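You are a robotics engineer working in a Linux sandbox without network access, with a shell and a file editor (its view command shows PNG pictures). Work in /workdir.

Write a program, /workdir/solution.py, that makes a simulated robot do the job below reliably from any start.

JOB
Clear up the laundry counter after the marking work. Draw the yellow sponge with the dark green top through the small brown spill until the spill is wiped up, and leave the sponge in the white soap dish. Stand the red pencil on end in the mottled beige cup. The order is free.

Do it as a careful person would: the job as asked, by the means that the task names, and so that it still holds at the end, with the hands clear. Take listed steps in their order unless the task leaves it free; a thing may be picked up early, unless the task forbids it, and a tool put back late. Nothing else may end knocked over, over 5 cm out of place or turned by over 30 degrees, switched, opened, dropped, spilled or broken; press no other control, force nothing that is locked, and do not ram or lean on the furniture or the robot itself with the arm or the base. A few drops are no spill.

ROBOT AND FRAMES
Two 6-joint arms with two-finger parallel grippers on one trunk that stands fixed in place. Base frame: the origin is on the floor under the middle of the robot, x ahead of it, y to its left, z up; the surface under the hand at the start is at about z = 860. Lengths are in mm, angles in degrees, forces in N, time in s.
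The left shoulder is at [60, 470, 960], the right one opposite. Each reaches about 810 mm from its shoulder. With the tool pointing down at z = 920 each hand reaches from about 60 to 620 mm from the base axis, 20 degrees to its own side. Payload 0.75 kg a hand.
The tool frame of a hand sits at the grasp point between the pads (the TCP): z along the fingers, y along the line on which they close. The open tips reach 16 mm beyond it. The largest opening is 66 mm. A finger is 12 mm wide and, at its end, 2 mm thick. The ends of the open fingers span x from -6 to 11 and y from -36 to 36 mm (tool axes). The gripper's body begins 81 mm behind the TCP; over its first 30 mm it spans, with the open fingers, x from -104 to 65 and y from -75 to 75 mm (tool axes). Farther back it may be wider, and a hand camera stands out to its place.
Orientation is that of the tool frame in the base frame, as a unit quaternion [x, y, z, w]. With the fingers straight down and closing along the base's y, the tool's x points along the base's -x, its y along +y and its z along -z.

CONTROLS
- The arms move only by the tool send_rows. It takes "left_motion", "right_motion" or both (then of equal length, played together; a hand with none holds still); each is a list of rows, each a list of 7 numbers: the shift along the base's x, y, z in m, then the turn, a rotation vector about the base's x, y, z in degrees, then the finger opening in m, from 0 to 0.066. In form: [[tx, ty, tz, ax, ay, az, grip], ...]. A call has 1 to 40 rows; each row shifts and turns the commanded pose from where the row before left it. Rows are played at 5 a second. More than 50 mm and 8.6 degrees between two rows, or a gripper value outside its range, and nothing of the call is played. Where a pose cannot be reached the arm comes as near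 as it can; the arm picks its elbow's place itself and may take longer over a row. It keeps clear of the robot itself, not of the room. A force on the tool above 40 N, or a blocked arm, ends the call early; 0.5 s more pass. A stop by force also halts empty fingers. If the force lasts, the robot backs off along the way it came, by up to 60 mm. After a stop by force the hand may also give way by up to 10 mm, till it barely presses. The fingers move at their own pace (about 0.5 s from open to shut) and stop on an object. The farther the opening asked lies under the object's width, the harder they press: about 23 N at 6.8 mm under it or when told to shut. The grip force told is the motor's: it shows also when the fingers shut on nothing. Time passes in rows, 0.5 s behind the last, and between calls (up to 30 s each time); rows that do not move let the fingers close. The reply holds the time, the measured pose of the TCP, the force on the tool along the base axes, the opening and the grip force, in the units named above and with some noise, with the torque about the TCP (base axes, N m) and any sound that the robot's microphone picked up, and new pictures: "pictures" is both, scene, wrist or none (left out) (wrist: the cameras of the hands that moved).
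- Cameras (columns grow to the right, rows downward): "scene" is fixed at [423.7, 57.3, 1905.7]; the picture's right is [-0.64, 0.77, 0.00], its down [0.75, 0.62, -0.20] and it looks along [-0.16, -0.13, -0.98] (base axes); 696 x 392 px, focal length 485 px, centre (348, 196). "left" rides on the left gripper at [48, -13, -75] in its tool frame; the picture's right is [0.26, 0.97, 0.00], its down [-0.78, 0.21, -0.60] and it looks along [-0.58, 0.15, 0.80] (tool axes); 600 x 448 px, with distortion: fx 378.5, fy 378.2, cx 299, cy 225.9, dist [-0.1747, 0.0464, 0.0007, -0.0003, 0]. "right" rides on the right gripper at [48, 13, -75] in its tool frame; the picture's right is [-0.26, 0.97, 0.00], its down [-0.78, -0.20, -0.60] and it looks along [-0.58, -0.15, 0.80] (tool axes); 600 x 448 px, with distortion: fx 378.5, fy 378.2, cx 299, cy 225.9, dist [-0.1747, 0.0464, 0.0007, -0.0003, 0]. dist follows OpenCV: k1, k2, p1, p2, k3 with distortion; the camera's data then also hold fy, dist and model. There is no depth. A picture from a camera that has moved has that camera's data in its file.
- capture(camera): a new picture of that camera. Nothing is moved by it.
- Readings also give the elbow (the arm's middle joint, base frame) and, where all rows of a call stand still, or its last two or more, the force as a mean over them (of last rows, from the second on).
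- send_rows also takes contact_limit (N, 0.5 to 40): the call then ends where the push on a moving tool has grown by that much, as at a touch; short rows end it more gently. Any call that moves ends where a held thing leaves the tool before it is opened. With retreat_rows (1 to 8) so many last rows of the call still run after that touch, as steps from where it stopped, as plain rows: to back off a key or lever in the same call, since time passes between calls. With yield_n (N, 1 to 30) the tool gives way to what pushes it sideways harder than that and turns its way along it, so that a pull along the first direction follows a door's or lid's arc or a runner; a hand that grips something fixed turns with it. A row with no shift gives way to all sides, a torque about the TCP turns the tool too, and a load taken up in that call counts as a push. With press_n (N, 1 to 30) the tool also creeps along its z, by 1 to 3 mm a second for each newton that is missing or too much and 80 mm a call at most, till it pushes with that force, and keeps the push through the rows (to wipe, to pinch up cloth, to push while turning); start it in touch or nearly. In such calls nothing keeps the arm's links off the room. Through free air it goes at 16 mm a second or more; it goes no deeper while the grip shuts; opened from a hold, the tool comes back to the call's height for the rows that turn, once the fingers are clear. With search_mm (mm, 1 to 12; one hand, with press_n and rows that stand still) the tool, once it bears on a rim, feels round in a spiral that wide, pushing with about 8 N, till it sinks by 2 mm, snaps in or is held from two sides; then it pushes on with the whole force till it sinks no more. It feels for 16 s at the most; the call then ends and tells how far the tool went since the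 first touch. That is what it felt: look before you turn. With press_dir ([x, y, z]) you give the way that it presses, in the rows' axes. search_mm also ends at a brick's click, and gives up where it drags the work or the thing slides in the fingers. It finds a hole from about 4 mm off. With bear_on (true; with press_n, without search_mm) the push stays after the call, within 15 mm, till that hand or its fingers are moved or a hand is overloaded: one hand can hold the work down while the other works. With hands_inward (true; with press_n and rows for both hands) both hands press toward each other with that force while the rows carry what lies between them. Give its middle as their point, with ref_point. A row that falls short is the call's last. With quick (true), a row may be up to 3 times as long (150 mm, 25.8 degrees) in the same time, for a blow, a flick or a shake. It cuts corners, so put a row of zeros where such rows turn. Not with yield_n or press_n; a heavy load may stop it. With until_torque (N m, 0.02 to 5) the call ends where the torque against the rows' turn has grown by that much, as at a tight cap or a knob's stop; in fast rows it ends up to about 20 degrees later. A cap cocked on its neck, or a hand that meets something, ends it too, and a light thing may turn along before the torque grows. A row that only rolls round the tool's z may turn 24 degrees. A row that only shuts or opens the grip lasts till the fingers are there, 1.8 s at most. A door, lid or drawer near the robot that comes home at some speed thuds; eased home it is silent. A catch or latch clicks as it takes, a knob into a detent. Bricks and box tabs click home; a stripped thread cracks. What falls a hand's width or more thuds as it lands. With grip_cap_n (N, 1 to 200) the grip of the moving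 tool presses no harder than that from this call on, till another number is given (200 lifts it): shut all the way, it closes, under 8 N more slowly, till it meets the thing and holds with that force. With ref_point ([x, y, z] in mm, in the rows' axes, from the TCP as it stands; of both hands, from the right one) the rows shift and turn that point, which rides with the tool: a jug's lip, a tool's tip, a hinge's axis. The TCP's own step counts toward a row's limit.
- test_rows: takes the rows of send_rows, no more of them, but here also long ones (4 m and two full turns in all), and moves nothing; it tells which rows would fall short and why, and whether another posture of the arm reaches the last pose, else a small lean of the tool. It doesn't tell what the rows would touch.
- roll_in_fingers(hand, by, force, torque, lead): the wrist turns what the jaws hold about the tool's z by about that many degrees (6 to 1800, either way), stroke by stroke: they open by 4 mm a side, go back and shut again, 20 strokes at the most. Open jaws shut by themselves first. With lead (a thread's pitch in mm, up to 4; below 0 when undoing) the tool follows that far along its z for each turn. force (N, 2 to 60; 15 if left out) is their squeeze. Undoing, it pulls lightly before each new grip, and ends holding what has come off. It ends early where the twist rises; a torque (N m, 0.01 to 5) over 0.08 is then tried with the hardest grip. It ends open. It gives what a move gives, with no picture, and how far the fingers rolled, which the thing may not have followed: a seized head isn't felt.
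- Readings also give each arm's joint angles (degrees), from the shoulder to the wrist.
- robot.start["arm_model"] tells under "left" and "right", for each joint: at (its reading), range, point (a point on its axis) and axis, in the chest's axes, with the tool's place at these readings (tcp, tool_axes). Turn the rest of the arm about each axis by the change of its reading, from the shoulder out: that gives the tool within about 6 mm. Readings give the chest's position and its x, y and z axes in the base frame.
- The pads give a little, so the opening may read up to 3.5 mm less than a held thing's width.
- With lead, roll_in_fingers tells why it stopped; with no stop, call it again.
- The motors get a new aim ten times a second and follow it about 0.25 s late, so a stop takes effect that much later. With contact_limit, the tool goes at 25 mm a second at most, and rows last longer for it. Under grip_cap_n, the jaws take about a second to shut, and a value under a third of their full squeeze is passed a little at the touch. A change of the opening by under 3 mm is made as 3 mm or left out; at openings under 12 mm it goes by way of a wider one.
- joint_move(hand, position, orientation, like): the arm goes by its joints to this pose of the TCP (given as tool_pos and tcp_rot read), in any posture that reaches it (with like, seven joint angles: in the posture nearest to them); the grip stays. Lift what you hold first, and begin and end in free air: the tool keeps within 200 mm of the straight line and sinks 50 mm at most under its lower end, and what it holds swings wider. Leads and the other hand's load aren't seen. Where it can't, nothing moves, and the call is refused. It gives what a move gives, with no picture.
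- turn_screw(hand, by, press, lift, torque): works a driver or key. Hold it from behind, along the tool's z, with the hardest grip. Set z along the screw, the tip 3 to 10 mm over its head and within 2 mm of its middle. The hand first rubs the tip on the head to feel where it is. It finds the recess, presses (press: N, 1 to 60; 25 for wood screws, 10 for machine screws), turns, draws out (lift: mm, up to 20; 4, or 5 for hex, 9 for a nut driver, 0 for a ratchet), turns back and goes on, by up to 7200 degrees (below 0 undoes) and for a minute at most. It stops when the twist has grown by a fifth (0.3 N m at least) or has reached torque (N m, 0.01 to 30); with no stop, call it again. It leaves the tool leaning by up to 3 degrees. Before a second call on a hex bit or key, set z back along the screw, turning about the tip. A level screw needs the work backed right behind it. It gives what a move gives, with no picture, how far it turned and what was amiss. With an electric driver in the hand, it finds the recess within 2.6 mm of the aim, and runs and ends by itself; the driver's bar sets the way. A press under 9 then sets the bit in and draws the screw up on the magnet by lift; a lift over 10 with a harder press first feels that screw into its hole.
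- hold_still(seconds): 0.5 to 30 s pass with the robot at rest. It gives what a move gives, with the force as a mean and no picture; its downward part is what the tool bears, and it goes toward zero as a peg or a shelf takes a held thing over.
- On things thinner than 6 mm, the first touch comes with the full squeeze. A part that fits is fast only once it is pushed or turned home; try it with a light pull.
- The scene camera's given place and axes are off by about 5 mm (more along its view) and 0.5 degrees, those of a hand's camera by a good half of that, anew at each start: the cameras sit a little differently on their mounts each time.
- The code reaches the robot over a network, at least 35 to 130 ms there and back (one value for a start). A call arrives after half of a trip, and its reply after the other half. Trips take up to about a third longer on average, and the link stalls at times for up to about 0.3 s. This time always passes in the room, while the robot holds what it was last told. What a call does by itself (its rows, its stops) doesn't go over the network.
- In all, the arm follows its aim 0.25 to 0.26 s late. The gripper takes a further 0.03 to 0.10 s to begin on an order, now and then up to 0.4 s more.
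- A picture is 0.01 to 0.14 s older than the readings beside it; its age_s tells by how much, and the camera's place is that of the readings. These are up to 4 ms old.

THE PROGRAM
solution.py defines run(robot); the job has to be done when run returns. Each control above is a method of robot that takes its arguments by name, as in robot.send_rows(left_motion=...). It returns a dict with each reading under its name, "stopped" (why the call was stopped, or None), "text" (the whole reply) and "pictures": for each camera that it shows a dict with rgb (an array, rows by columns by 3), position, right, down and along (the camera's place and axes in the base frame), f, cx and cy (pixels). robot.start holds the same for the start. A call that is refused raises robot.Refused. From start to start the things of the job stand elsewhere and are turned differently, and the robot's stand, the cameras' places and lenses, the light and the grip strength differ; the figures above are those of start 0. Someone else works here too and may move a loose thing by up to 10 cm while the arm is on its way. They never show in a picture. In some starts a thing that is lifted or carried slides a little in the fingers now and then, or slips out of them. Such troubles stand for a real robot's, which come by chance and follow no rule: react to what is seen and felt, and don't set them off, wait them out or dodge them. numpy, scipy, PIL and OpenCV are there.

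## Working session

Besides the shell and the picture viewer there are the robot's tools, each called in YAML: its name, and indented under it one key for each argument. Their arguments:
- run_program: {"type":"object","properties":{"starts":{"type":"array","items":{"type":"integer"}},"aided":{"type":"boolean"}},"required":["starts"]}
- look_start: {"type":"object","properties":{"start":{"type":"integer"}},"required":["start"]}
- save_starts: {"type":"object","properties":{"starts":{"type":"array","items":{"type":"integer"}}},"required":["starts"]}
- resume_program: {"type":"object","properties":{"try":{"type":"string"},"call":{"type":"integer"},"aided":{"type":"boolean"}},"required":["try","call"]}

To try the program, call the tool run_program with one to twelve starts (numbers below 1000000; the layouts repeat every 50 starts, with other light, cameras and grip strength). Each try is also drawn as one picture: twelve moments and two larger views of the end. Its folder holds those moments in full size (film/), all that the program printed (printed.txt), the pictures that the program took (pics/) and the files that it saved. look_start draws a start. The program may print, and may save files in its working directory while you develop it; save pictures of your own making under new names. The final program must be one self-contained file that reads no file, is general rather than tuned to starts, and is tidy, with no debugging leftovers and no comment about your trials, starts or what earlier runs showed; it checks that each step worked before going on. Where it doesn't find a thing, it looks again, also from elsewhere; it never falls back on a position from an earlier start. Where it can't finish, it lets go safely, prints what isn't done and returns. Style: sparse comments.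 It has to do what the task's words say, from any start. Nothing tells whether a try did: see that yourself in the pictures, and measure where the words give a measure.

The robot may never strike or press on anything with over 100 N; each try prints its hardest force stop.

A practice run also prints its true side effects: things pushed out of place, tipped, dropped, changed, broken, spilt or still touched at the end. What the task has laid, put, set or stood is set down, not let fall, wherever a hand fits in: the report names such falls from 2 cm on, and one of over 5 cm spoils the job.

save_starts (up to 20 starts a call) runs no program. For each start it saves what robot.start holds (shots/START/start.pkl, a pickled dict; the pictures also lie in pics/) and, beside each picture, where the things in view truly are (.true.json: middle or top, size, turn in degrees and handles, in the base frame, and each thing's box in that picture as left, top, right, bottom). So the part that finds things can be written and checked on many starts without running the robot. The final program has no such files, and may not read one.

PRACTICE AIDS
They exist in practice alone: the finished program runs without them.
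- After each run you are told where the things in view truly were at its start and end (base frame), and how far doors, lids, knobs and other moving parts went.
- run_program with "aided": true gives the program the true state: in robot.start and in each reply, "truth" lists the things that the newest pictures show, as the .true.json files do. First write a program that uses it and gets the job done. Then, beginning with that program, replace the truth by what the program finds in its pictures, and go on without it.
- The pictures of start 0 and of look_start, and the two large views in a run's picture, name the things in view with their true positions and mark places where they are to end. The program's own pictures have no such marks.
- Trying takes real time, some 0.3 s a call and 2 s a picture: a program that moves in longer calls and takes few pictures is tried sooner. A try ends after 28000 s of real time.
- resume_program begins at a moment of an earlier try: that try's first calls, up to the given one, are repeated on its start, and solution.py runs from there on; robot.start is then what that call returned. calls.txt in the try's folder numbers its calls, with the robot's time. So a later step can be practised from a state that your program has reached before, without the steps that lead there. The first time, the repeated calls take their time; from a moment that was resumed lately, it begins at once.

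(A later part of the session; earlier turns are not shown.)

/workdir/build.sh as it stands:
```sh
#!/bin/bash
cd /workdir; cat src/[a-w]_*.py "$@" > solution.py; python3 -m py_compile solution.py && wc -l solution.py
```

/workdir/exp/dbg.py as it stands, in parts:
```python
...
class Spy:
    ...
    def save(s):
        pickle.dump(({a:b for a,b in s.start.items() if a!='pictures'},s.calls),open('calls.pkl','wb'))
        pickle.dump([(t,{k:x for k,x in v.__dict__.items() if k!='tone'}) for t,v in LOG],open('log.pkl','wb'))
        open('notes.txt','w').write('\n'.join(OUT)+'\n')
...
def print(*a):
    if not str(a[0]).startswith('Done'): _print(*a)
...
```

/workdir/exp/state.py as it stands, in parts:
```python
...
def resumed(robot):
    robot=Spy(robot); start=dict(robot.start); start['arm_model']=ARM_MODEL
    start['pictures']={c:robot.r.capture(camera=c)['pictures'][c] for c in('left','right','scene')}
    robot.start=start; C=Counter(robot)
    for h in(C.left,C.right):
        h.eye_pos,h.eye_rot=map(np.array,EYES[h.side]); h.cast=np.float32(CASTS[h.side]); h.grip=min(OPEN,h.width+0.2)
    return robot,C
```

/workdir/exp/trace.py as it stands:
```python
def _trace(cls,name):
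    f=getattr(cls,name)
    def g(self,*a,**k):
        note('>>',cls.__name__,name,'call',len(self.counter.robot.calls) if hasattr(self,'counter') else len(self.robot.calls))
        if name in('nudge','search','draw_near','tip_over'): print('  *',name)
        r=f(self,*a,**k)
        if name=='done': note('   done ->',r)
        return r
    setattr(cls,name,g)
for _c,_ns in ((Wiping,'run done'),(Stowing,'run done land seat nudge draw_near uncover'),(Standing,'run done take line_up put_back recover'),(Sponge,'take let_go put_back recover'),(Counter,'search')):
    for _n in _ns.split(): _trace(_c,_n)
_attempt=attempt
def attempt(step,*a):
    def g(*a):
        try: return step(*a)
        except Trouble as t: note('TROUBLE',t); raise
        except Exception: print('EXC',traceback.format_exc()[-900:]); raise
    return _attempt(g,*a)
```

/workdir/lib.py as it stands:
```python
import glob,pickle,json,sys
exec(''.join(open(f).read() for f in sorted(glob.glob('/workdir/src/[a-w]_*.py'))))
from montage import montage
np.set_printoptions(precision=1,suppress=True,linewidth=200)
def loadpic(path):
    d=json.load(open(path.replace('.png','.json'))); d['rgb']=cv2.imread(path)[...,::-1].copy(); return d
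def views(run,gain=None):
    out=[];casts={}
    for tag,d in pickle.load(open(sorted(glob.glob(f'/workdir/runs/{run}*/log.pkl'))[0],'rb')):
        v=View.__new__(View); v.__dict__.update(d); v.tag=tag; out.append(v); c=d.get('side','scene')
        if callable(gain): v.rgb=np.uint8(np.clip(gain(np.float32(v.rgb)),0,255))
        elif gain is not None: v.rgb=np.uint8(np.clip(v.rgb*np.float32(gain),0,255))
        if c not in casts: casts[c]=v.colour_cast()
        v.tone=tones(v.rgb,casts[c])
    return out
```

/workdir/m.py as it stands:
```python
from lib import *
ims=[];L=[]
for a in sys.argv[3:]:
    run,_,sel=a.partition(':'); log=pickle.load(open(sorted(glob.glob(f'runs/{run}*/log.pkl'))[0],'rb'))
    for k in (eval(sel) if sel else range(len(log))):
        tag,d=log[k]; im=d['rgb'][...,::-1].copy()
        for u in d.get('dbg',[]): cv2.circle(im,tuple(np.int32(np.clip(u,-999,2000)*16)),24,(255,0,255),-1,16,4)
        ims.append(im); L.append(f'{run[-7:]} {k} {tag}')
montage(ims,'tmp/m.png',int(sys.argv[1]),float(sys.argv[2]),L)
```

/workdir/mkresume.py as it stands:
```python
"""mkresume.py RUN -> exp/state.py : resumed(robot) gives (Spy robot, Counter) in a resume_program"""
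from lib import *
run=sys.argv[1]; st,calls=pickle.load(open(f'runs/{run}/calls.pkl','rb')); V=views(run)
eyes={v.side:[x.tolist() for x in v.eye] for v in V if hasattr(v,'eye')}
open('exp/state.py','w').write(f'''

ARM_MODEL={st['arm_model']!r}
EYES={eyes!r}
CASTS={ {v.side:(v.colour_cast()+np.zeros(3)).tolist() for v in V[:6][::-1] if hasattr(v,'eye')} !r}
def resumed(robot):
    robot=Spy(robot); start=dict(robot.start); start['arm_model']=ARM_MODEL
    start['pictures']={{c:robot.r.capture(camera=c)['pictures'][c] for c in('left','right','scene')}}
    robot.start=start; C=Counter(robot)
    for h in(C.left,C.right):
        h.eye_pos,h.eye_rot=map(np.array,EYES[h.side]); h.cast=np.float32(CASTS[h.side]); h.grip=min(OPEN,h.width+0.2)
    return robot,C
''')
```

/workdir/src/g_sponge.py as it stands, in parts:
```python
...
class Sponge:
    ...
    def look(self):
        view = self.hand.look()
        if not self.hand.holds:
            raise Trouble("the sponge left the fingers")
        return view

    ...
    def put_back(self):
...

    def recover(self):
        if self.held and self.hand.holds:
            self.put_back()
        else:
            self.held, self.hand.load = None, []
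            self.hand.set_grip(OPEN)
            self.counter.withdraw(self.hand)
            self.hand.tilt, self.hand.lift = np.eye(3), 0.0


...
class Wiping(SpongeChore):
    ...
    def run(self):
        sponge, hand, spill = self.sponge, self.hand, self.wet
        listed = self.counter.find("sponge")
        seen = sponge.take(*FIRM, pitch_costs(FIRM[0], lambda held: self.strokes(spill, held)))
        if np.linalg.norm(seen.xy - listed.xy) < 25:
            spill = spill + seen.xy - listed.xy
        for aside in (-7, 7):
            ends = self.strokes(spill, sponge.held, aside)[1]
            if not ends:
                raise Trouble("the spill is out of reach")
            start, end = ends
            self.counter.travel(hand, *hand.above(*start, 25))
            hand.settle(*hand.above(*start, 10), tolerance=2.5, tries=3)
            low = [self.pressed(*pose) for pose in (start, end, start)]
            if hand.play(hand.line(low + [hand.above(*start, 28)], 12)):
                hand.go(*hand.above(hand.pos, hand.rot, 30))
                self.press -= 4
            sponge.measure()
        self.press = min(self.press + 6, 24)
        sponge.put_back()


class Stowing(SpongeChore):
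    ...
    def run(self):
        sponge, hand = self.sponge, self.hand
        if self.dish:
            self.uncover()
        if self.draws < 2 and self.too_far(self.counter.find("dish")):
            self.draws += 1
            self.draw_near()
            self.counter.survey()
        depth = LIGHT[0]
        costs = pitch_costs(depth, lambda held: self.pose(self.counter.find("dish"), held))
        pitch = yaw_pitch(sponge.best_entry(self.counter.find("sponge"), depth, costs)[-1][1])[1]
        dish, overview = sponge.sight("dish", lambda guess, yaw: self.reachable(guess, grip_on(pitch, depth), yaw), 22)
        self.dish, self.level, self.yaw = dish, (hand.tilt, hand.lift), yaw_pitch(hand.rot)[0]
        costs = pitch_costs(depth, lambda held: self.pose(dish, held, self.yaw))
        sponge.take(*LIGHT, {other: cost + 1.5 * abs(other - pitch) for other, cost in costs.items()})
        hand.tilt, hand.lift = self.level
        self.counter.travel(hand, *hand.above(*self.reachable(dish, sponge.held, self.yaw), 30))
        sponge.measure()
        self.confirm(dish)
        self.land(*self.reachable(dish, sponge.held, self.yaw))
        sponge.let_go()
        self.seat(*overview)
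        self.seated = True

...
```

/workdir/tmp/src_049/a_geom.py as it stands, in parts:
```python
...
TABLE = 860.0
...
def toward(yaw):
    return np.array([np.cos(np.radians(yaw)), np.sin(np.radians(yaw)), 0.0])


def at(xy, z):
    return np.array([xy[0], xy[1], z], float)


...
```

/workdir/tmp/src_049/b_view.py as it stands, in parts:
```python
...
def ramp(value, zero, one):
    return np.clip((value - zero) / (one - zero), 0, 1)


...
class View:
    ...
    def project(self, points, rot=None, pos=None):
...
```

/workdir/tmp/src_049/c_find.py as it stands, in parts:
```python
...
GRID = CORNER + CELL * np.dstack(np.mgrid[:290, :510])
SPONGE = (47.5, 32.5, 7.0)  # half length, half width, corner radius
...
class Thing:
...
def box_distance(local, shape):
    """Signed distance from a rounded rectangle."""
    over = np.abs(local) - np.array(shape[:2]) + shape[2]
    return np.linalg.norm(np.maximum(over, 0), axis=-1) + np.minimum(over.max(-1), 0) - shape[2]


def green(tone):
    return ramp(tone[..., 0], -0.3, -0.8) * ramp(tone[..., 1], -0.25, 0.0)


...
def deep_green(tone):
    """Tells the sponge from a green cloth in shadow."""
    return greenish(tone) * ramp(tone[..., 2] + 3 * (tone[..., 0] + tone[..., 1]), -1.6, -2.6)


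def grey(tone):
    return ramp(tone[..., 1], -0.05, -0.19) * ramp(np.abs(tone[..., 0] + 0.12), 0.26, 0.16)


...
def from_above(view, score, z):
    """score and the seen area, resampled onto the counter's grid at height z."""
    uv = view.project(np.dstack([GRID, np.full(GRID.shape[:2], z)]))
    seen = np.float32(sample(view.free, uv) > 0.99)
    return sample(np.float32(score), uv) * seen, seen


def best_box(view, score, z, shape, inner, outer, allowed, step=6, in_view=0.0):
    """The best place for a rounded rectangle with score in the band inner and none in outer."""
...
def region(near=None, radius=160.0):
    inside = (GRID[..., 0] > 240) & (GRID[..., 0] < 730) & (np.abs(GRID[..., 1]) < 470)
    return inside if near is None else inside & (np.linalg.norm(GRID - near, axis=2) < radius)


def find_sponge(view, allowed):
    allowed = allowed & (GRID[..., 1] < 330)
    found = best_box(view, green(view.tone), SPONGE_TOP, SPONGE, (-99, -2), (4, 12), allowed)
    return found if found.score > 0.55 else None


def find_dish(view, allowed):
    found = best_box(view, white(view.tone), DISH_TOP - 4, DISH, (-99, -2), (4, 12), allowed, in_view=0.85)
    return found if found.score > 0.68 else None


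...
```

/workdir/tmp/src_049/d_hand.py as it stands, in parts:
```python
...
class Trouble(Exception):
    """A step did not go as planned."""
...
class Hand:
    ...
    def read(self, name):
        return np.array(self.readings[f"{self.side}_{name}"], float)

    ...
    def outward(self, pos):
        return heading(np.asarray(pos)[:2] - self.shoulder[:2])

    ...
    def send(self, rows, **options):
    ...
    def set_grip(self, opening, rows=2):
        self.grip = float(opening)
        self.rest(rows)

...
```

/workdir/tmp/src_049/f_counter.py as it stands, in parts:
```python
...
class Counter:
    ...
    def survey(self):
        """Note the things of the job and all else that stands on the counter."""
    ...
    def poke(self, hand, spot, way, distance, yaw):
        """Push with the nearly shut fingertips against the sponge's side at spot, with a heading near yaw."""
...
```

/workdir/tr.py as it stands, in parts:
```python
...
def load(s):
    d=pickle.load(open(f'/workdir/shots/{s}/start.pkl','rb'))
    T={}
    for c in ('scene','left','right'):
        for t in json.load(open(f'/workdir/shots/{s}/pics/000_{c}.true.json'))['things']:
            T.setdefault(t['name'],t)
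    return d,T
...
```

View /workdir/tmp/m.png

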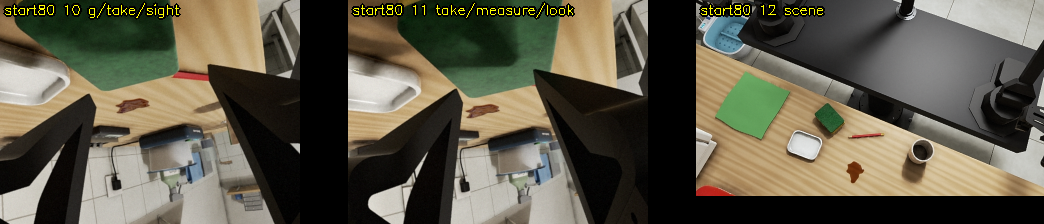

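```bash
cd /workdir && python mkresume.py 049_start100 && python - <<'E'
import pickle
st,calls=pickle.load(open('/workdir/runs/049_start100/calls.pkl','rb'))
rows=calls[20][1]['right_motion']
open('/workdir/exp/e27.py','w').write(f'''

ROWS={rows!r}
def run(robot):
    robot,C=resumed(robot)
    try:
        R=C.right; R.look()
        R.send(ROWS); R.look()
        for g in (60,54,44): R.set_grip(g,3); R.look(); print(R.width,R.read('gripper_force'))
    finally: robot.save(); print('calls',len(robot.calls))
''')
E
./build.sh exp/dbg.py exp/state.py exp/trace.py exp/e27.py
```

```text
1995 solution.py
```

resume_program:
  try: "049_start100"
  call: 20

```text
start 100: the program ran to its end; ended at 40 s after 12 calls; force stops 0; side effects: bath sponge tipped; bath sponge is still touched; bath sponge was laid on the spill, not wiped over it; picture: runs/050_start100/film.png
truly, at the start (base frame, mm): sponge middle [322.0, -251.0, 876.0]; soap dish middle [605.0, -240.0, 868.0], turned 112.0 degrees; eye pencil middle [315.0, 38.0, 864.0], turned 175.0 degrees; brush cup middle [364.0, 184.0, 905.0], turned 58.0 degrees; mixing cup middle [420.0, 500.0, 903.0], turned -90.0 degrees; ultrasonic cleaner lid middle [608.0, 260.0, 984.0], turned to -0.0 degrees (shut 0.0, open 105.0); sensor soap dispenser middle [566.0, 660.0, 947.0], turned -90.0 degrees; ultrasonic cleaner start button middle [521.0, 220.0, 909.0], slid to -0.0 (shut 0.0, open 4.0); sensor soap dispenser switch middle [600.0, 619.0, 875.0], turned to -11.0 degrees (shut -11.0, open 11.0); ultrasonic cleaner middle [592.0, 260.0, 920.0], turned -90.0 degrees; glass cleaner spray bottle middle [759.0, 502.0, 1005.0], turned -70.0 degrees
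truly, at the end (base frame, mm): sponge middle [330.0, -268.0, 893.0]; soap dish middle [605.0, -240.0, 868.0], turned 112.0 degrees; eye pencil middle [315.0, 38.0, 864.0], turned 175.0 degrees; brush cup middle [364.0, 184.0, 905.0], turned 58.0 degrees; green wiping cloth middle [412.0, -522.0, 863.0], its own corners [[313.0, -418.0, 863.0], [307.0, -616.0, 863.0], [506.0, -622.0, 864.0], [512.0, -425.0, 865.0]], 100% lying open; mixing cup middle [420.0, 500.0, 903.0], turned -90.0 degrees; battery charger middle [650.0, 0.0, 875.0], turned -90.0 degrees; battery charger spring contact middle [689.0, -32.0, 886.0], slid to -0.0 (shut 0.0, open 4.0); hand vacuum middle [750.0, -309.0, 936.0], turned -90.0 degrees; ultrasonic cleaner start button middle [521.0, 220.0, 909.0], slid to -0.0 (shut 0.0, open 4.0)
truly, parts that move: ultrasonic cleaner lid turns from 0 (shut) to 105 (open) degrees: -0 at the start, -0 to -0 on the way, -0 at the end; ultrasonic cleaner start button slides from 0 (shut) to 4 (open) mm: -0 at the start, -0 to -0 on the way, -0 at the end; sensor soap dispenser switch turns from -11 (shut) to 11 (open) degrees: -11 at the start, -11 to -11 on the way, -11 at the end; battery charger spring contact slides from 0 (shut) to 4 (open) mm: -0 at the start, -0 to -0 on the way, -0 at the end; hand vacuum power button slides from 0 (shut) to 2 (open) mm: -0 at the start, -0 to -0 on the way, -0 at the end; cleaning cupboard right door turns from 0 (shut) to 100 (open) degrees: 0 at the start, 0 to 0 on the way, 0 at the end
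60.0 0.1
53.9 0.0
44.1 0.1
calls 9
```

```bash
cd /workdir && python m.py 3 0.55 "050_start100:[0,1,2,3,4]"
```

```text
(no output)
```

View /workdir/tmp/m.png

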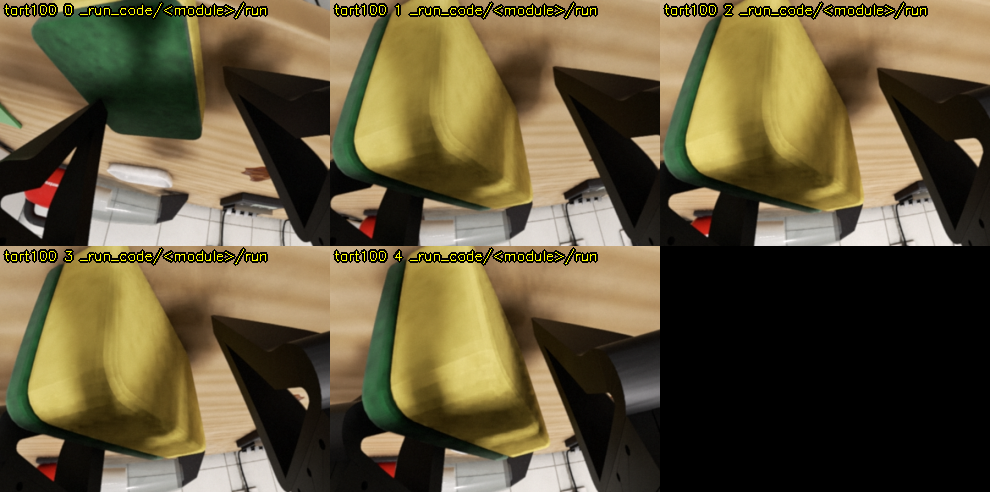

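```bash
cd /workdir && python - <<'E'
def sub(f,a,b,n=1):
    s=open(f).read(); assert s.count(a)==n,(f,a,s.count(a)); open(f,'w').write(s.replace(a,b))
f='src/c_find.py'
sub(f,'''def grey(tone):''','''def yellow(tone):
    return ramp(tone[..., 1], 0.2, 0.45) * ramp(tone[..., 0], 0.05, -0.05) * (1 - green(tone))


def grey(tone):''')
sub(f,'''def find_dish(view, allowed):''','''def find_upended(view, allowed):
    """The sponge on its long side; the heading is from its green face to its foam."""
    foam, pad, z = yellow(view.tone), deep_green(view.tone), TABLE + 50
    found = best_box(view, np.maximum(foam, pad), z, (47.5, 18.0, 4.0), (-99, -2), (12, 20), allowed)
    local = found.local(GRID)
    parts = [local[(box_distance(local, SPONGE) < 0) & (from_above(view, part, z)[0] > 0.5), 1] for part in (foam, pad)]
    if found.score < 0.55 or min(map(len, parts)) < 25:
        return None
    return Thing(found.xy, found.yaw + np.copysign(90, parts[0].mean() - parts[1].mean()), found.score)


def find_dish(view, allowed):''')
f='src/g_sponge.py'
sub(f,'''    def recover(self):
        if self.held and self.hand.holds:
            self.put_back()
''','''    def topple(self):
        """Where the sponge has rolled onto its side, push it back onto its foam."""
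        counter = self.counter
        upended = not (counter.things["sponge"] or self.held) and find_upended(counter.view, counter.area)
        if upended:
            spot, way = at(upended.xy, TABLE + 50), toward(upended.yaw)
            if (spot + 50 * way)[0] < counter.front + 20:
                raise Trouble("the sponge stands on its side at the counter's edge")
            counter.poke(self.hand, spot - 32 * way, way, 56, self.hand.outward(spot))
            counter.survey()

    def recover(self):
        if self.held and self.hand.holds:
            self.put_back()
''')
sub(f,'''        sponge, hand, spill = self.sponge, self.hand, self.wet
''','''        sponge, hand, spill = self.sponge, self.hand, self.wet
        sponge.topple()
''')
sub(f,'''        sponge, hand = self.sponge, self.hand
        if self.dish:
''','''        sponge, hand = self.sponge, self.hand
        sponge.topple()
        if self.dish:
''')
E
grep -n "yellow" src/b_view.py; python - <<'E'
import sys; sys.path.insert(0,'/workdir')
from lib import *
V=views('049_start100'); v=V[11]
print(v.tone[tuple(np.int32(v.project(np.array([331,-267,925.])))[::-1])].round(2).tolist())
for i,v in enumerate(V):
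    if v.tag=='scene' and (i<13 or i>len(V)-25):
        f=find_upended(v,region()); print(i,f and (f.xy,f.yaw,round(f.score,2)))
n=0
for r in sorted(glob.glob('runs/04[67]*/log.pkl')):
    W=[v for v in views(r[5:-8]+'/../'+r[5:-8]) if v.tag=='scene']
    for v in (W[0],W[-1]):
        s=find_sponge(v,region()); ok=region()&(np.linalg.norm(GRID-s.xy,axis=2)>110)
        f=find_upended(v,ok); n+=1
        if f: print('FALSE',r,f.xy,f.score)
print(n)
E
```

```text
15:    red, yellow, light = np.moveaxis(tone, 2, 0)
16:    wood = (red > 0.06) & (red < 0.36) & (yellow > 0.19) & (yellow < 0.55) & (light > 4.4)
[-0.10999999940395355, 0.20999999344348907, 0.3499999940395355]
6 (array([ 326., -252.]), 114.0, 0.65)
7 (array([ 324., -252.]), 114.0, 0.66)
11 None
12 None
233 None
234 None
235 None
239 None
246 None
44
```

```bash
cd /workdir && ls && ls src && wc -l src/* && cat build.sh && cat src/b_view.py
```

```text
__pycache__
a1.py
a10.py
a2.py
a3.py
a4.py
a5.py
a6.py
a7.py
a8.py
a9.py
b1.py
b2.py
build.sh
c1.py
c2.py
c3.py
d1.py
ev.py
exp
f1.py
f2.py
f3.py
g1.py
g2.py
g3.py
h1.py
h2.py
k.py
k2.py
kin.py
lib.py
m.py
mkresume.py
montage.py
mz.py
n.sh
o1.py
p1.py
p2.py
p3.py
pics
plot.py
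pnp.py
q1.py
q10.py
q11.py
q12.py
q13.py
q2.py
q3.py
q4.py
q5.py
q6.py
q7.py
q8.py
q9.py
r1.py
r2.py
r3.py
r4.py
r5.py
r6.py
r7.py
r8.py
runs
s1.py
s2.py
s3.py
s4.py
s5.py
shots
solution.py
sp.py
src
start0
t1.py
t2.py
tmp
tr.py
u1.py
u2.py
u3.py
u4.py
v.py
w1.py
w2.py
w3.py
w4.py
w5.py
w6.py
w7.py
w8.py
w9.py
x1.py
x2.py
x3.py
x4.py
x5.py
x6.py
x7.py
a_geom.py
b_view.py
c_find.py
d_hand.py
e_fit.py
f_counter.py
g_sponge.py
h_pencil.py
w_run.py
   93 src/a_geom.py
  109 src/b_view.py
  216 src/c_find.py
  297 src/d_hand.py
  304 src/e_fit.py
  206 src/f_counter.py
  462 src/g_sponge.py
  201 src/h_pencil.py
   32 src/w_run.py
 1920 total
#!/bin/bash
cd /workdir; cat src/[a-w]_*.py "$@" > solution.py; python3 -m py_compile solution.py && wc -l solution.py


WOOD = np.float32([0.15, 0.31, 5.0])


def raw_tones(rgb):
    """Log red/green, log green/blue and log brightness."""
    log = np.log(rgb.astype(np.float32) + 6)
    return np.dstack([log[..., 0] - log[..., 1], log[..., 1] - log[..., 2], log[..., 1]])


def tones(rgb, cast):
    """The tones relative to the counter's wood."""
    tone = raw_tones(rgb) - cast
    red, yellow, light = np.moveaxis(tone, 2, 0)
    wood = (red > 0.06) & (red < 0.36) & (yellow > 0.19) & (yellow < 0.55) & (light > 4.4)
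    return tone - (np.median(tone[wood], axis=0) if wood.mean() > 0.02 else WOOD)


def ramp(value, zero, one):
    return np.clip((value - zero) / (one - zero), 0, 1)


def sample(image, uv):
    uv = np.float32(uv)
    return cv2.remap(image, uv[..., 0], uv[..., 1], cv2.INTER_LINEAR)


class View:
    """A picture with its camera's pose."""

    def __init__(self, picture, cast=0.0, rot=None, pos=None):
        self.rgb = picture["rgb"]
        self.tone = tones(self.rgb, cast)
        self.focal = np.array([picture["f"], picture.get("fy", picture["f"])])
        self.centre = np.array([picture["cx"], picture["cy"]])
        self.dist = np.array(picture.get("dist", np.zeros(5)), float)
        axes = np.array([picture["right"], picture["down"], picture["along"]], float).T
        self.rot = Rotation.from_matrix(axes).as_matrix() if rot is None else rot
        self.pos = np.array(picture["position"], float) if pos is None else pos
        self.free = np.ones(self.rgb.shape[:2], np.float32)

    def project(self, points, rot=None, pos=None):
        rot, pos = (self.rot, self.pos) if rot is None else (rot, pos)
        local = (np.asarray(points, float) - pos) @ rot
        depth = np.maximum(local[..., 2], 1e-3 + 0.2 * np.abs(local[..., :2]).max(-1))
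        x, y = local[..., 0] / depth, local[..., 1] / depth
        k1, k2, p1, p2, k3 = self.dist
        r = x * x + y * y
        gain = 1 + r * (k1 + r * (k2 + r * k3))
        return self.centre + self.focal * np.stack(
            [x * gain + 2 * p1 * x * y + p2 * (r + 2 * x * x),
             y * gain + p1 * (r + 2 * y * y) + 2 * p2 * x * y], -1)

    def colour_cast(self):
        """How the camera tints the wood, which covers most of the counter's middle."""
        spots = np.stack(np.broadcast_arrays(*np.mgrid[340:620:5, -330:330:5], TABLE), -1)
        tone = sample(raw_tones(self.rgb), self.project(spots))
        tone = tone[tone[..., 2] > max(np.percentile(tone[..., 2], 98) - 1.2, 3)]
        return np.median(tone, axis=0) - WOOD if len(tone) > 300 else 0.0

    def rays(self, uv):
        flat = ((np.asarray(uv, float) - self.centre) / self.focal).reshape(-1, 1, 2)
        flat = cv2.undistortPointsIter(flat, np.eye(3), self.dist, None, None, (3, 30, 1e-8))[:, 0]
        return np.c_[flat, np.ones(len(flat))] @ self.rot.T

    def hit(self, uv, z):
        rays = self.rays(uv)
        return self.pos + rays * (z - self.pos[2]) / np.minimum(rays[:, 2:], -1e-3)


def edge_offsets(score, free, uv, normals, reach):
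    """Along each normal, where score falls most steeply, and by how much."""
    steps = np.arange(-reach - 2, reach + 3)
    line = uv[:, None] + steps[None, :, None] * normals[:, None]
    profile, seen = sample(score, line), sample(free, line) > 0.99
    fall = (profile[:, :-4] + profile[:, 1:-3] - profile[:, 3:-1] - profile[:, 4:]) / 2
    fall *= seen[:, :-4] & seen[:, 4:]
    best = np.clip(np.argmax(fall * (1 - 0.3 * np.abs(steps[2:-2]) / reach), 1), 1, 2 * reach - 1)
    before, peak, after = (fall[np.arange(len(uv)), best + k] for k in (-1, 0, 1))
    nudge = np.clip(0.5 * (after - before) / np.maximum(2 * peak - before - after, 1e-6), -1, 1)
    return best - reach + nudge, peak * (before > 0) * (after > 0)


def fit_outline(outline, start, spread, stages, free, used=True):
    """Fit the parameters of outline(x) -> (points, points just outside) to edges, in stages of (score, reach).

    Returns them with the share of visible points that lie on an edge, and those edges' summed strength."""
    x, spread = np.array(start, float), np.array(spread, float)
    for score, reach in stages:
        uv, outside = outline(x)
        normals = (outside - uv) / np.linalg.norm(outside - uv, axis=1, keepdims=True)
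        offset, strength = edge_offsets(np.float32(score), free, uv, normals, reach)
        good = (strength > 0.09) & used
        if good.sum() < 8:
            return x, 0.0, 0
        edges, weight = uv + normals * offset[:, None], np.minimum(strength[good], 0.6)

        def misses(x):
            return ((outline(x)[0] - edges) * normals).sum(1)[good]

        def residuals(x):
            miss = misses(x)
            return np.r_[weight * miss / (1 + (miss / (0.3 * reach)) ** 2) ** 0.35, (x - start) / spread]

        x = least_squares(residuals, x, x_scale=spread, max_nfev=8).x
    close = np.abs(misses(x)) < 2 * reach / 3
    visible = (sample(free, uv[None])[0] > 0.99) & used
    return x, close.sum() / max(1, visible.sum()), weight[close].sum()
```

```bash
cd /workdir && cat src/c_find.py
```

```text
CELL = 2.0
CORNER = np.array([200.0, -500.0])
GRID = CORNER + CELL * np.dstack(np.mgrid[:290, :510])

SPONGE = (47.5, 32.5, 7.0)  # half length, half width, corner radius
SPONGE_TOP = TABLE + 32
DISH = (55.0, 40.0, 20.0)
DISH_TOP = TABLE + 16
PENCIL_HALF, PAINT_HALF, PENCIL_RADIUS = 65.0, 51.0, 4.5
CUP_RADIUS, CUP_INSIDE, CUP_TOP, CUP_FLOOR = 35.5, 31.5, TABLE + 90, TABLE + 7


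class Thing:
    raised = 0.0  # how much higher than usual it reaches

    def __init__(self, xy, yaw=0.0, score=1.0):
        self.xy, self.yaw, self.score = np.array(xy[:2], float), float(yaw), float(score)

    def local(self, xy):
        return (np.asarray(xy)[..., :2] - self.xy) @ turn([0, 0, self.yaw])[:2, :2]


def cells_of(points):
    return tuple(np.clip(np.int32((points[:, :2] - CORNER) / CELL), 0, np.array(GRID.shape[:2]) - 1).T)


def box_distance(local, shape):
    """Signed distance from a rounded rectangle."""
    over = np.abs(local) - np.array(shape[:2]) + shape[2]
    return np.linalg.norm(np.maximum(over, 0), axis=-1) + np.minimum(over.max(-1), 0) - shape[2]


def green(tone):
    return ramp(tone[..., 0], -0.3, -0.8) * ramp(tone[..., 1], -0.25, 0.0)


def greenish(tone):
    """Dark green, also where it is seen at a slant and looks pale."""
    return (ramp(tone[..., 0] - 0.5 * np.minimum(tone[..., 1], 0), -0.13, -0.38)
            * ramp(tone[..., 2] + 1.5 * np.minimum(tone[..., 1], 0.25), 0.14, -0.04))


def deep_green(tone):
    """Tells the sponge from a green cloth in shadow."""
    return greenish(tone) * ramp(tone[..., 2] + 3 * (tone[..., 0] + tone[..., 1]), -1.6, -2.6)


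def yellow(tone):
    return ramp(tone[..., 1], 0.2, 0.45) * ramp(tone[..., 0], 0.05, -0.05) * (1 - green(tone))


def grey(tone):
    return ramp(tone[..., 1], -0.05, -0.19) * ramp(np.abs(tone[..., 0] + 0.12), 0.26, 0.16)


def white(tone):
    return grey(tone) * ramp(tone[..., 2], -1.2, -0.6)


def red(tone):
    return ramp(tone[..., 0] - 0.55 * np.maximum(tone[..., 1], 0), 0.2, 0.55)


def brown(tone):
    return ramp(tone[..., 1], 0.25, 0.6) * ramp(tone[..., 0], 0.12, 0.3) * (1 - red(tone))


def wooden(tone):
    """Bare counter, in light or in shadow."""
    shade = np.clip(-tone[..., 2], 0, 1.2)
    return (ramp(np.abs(tone[..., 0] - 0.06 * shade), 0.2, 0.12)
            * ramp(np.abs(tone[..., 1] - 0.07 * shade - 0.03), 0.24, 0.15)
            * ramp(tone[..., 2], -2.2, -1.7))


def from_above(view, score, z):
    """score and the seen area, resampled onto the counter's grid at height z."""
    uv = view.project(np.dstack([GRID, np.full(GRID.shape[:2], z)]))
    seen = np.float32(sample(view.free, uv) > 0.99)
    return sample(np.float32(score), uv) * seen, seen


def best_box(view, score, z, shape, inner, outer, allowed, step=6, in_view=0.0):
    """The best place for a rounded rectangle with score in the band inner and none in outer."""
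    score, seen = from_above(view, score, z)
    reach = int((np.hypot(*shape[:2]) + outer[1]) / CELL) + 1
    offsets = CELL * np.dstack(np.mgrid[-reach:reach + 1, -reach:reach + 1])
    best = Thing((0, 0), 0, -1)
    for yaw in range(0, 180, step):
        distance = box_distance(Thing((0, 0), yaw).local(offsets), shape)
        means = []
        for (low, high), least in ((inner, 0.8), (outer, 0.3)):
            kernel = np.float32((distance > low) & (distance <= high))
            total, share = (cv2.filter2D(image, -1, kernel / kernel.sum(), borderType=cv2.BORDER_CONSTANT)
                            for image in (score, seen))
            means.append(total / np.maximum(share, least))
        fit = (means[0] - 1.3 * means[1] - 1.5 * np.maximum(in_view - share, 0)) * allowed
        cell = np.unravel_index(np.argmax(fit), fit.shape)
        if fit[cell] > best.score:
            best = Thing(GRID[cell], yaw, fit[cell])
    return best


def region(near=None, radius=160.0):
    inside = (GRID[..., 0] > 240) & (GRID[..., 0] < 730) & (np.abs(GRID[..., 1]) < 470)
    return inside if near is None else inside & (np.linalg.norm(GRID - near, axis=2) < radius)


def find_sponge(view, allowed):
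    allowed = allowed & (GRID[..., 1] < 330)
    found = best_box(view, green(view.tone), SPONGE_TOP, SPONGE, (-99, -2), (4, 12), allowed)
    return found if found.score > 0.55 else None


def find_upended(view, allowed):
    """The sponge on its long side; the heading is from its green face to its foam."""
    foam, pad, z = yellow(view.tone), deep_green(view.tone), TABLE + 50
    found = best_box(view, np.maximum(foam, pad), z, (47.5, 18.0, 4.0), (-99, -2), (12, 20), allowed)
    local = found.local(GRID)
    parts = [local[(box_distance(local, SPONGE) < 0) & (from_above(view, part, z)[0] > 0.5), 1] for part in (foam, pad)]
    if found.score < 0.55 or min(map(len, parts)) < 25:
        return None
    return Thing(found.xy, found.yaw + np.copysign(90, parts[0].mean() - parts[1].mean()), found.score)


def find_dish(view, allowed):
    found = best_box(view, white(view.tone), DISH_TOP - 4, DISH, (-99, -2), (4, 12), allowed, in_view=0.85)
    return found if found.score > 0.68 else None


def find_pencil(view, allowed):
    score = red(view.tone)
    shape, allowed = (PAINT_HALF, 3.0, 0.0), allowed & (GRID[..., 1] > GRID[..., 0] - 650)
    found = best_box(view, score, TABLE + PENCIL_RADIUS, shape, (-99, 0), (6, 12), allowed, 4)
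    if found.score < 0.5:
        return None
    weight = from_above(view, score, TABLE + PENCIL_RADIUS)[0]
    weight *= box_distance(found.local(GRID), (PAINT_HALF + 15, 10.0, 0.0)) < 0
    points, weight = GRID[weight > 0.3], weight[weight > 0.3]
    middle = np.average(points, 0, weight)
    axis = np.linalg.eigh(np.cov(points.T, aweights=weight))[1][:, 1]
    ends = np.percentile((points - middle) @ axis, [1, 99])
    return Thing(middle + axis * ends.mean(), heading(axis), found.score)


def ring(radius, count=48):
    angles = np.linspace(0, 2 * np.pi, count, endpoint=False)
    return radius * np.c_[np.cos(angles), np.sin(angles)]


def cup_outline(view, xy):
    """Points on the cup's silhouette, and points just outside them."""
    normals = ring(1.0)
    facing = normals @ (view.pos[:2] - xy) > CUP_RADIUS
    z = np.where(facing, TABLE + 2, CUP_TOP)
    radius = np.where(facing, CUP_RADIUS - 1.5, CUP_RADIUS)[:, None]
    return [view.project(np.c_[xy + normals * (radius + out), z]) for out in (0, 1)]


def find_cup(view, allowed):
    """A pale ring at the rim's height, round a darker inside, on a grey body that stands on wood."""
    light, seen = from_above(view, view.tone[..., 2], CUP_TOP)
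    pale = from_above(view, white(view.tone), CUP_TOP)[0]
    votes = np.zeros_like(light)
    for normal in ring(1.0, 32):
        def shifted(image, radius):
            shift = np.float32([[1, 0, -normal[1] * radius / CELL], [0, 1, -normal[0] * radius / CELL]])
            return cv2.warpAffine(image, shift, image.shape[::-1])
        rim = np.maximum(shifted(light, CUP_RADIUS - 1), shifted(light, CUP_RADIUS - 3))
        rise = ramp(rim - shifted(light, CUP_RADIUS - 8), 0.0, 0.2) * shifted(seen, CUP_RADIUS - 8)
        votes += rise * shifted(pale, CUP_RADIUS - 2) / 32
    votes *= allowed
    peaks = np.argwhere((votes == ndimage.maximum_filter(votes, 9)) & (votes > 0.2))
    best, body, wood = None, np.float32(1 - wooden(view.tone)), np.float32(wooden(view.tone))
    for cell in sorted(map(tuple, peaks), key=lambda c: -votes[c])[:12]:
        near = tuple(slice(max(c - 2, 0), c + 3) for c in cell)
        weight = np.maximum(votes[near] - 0.7 * votes[cell], 0).ravel()
        xy = np.average(GRID[near].reshape(-1, 2), 0, weight)
        edge, outside = cup_outline(view, xy)
        filled = sample(body, (edge - 5 * (outside - edge))[None]).mean()
        alone = sample(wood, (edge + 7 * (outside - edge))[None]).mean()
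        score = votes[cell] * (0.4 + 0.6 * filled) * (0.4 + 0.6 * alone)
        if score > 0.3 and (best is None or score > best.score):
            best = Thing(xy, 0, score)
    return best


def find_spill(view, allowed, least=250.0):
    """The grid points of the largest brown patch that lies on wood, or None."""
    wet = (from_above(view, brown(view.tone), TABLE)[0] > 0.5) & allowed
    wood = from_above(view, wooden(view.tone), TABLE)[0]
    labels, count = ndimage.label(ndimage.binary_opening(wet))
    best = None
    for label in range(1, count + 1):
        patch = labels == label
        area = patch.sum() * CELL ** 2
        if least < area < 12000 and (best is None or patch.sum() > len(best)):
            around = ndimage.binary_dilation(patch, iterations=5) & ~ndimage.binary_dilation(patch, iterations=2)
            if wood[around].mean() > 0.65:
                best = GRID[patch]
    return best


def residue(view, spill):
    """The points of a spill that still look browner than the wood round about, and of any patch nearby."""
    tone, middle, cells = view.tone, spill.mean(0), cells_of(spill)
    stain = from_above(view, tone[..., 0] + tone[..., 1] + 0.13 * np.minimum(tone[..., 2], 0), TABLE)[0]
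    wood = from_above(view, wooden(tone), TABLE)[0] > 0.5
    if wood[cells].mean() < 0.7:
        return spill
    left = spill[cv2.GaussianBlur(stain, (0, 0), 1.0)[cells] > np.median(stain[region(middle, 80) & wood]) + 0.25]
    patch = find_spill(view, region(middle, 110), 30)
    left = left if patch is None else np.vstack([left, patch])
    return left if len(left) > 3 else left[:0]
```

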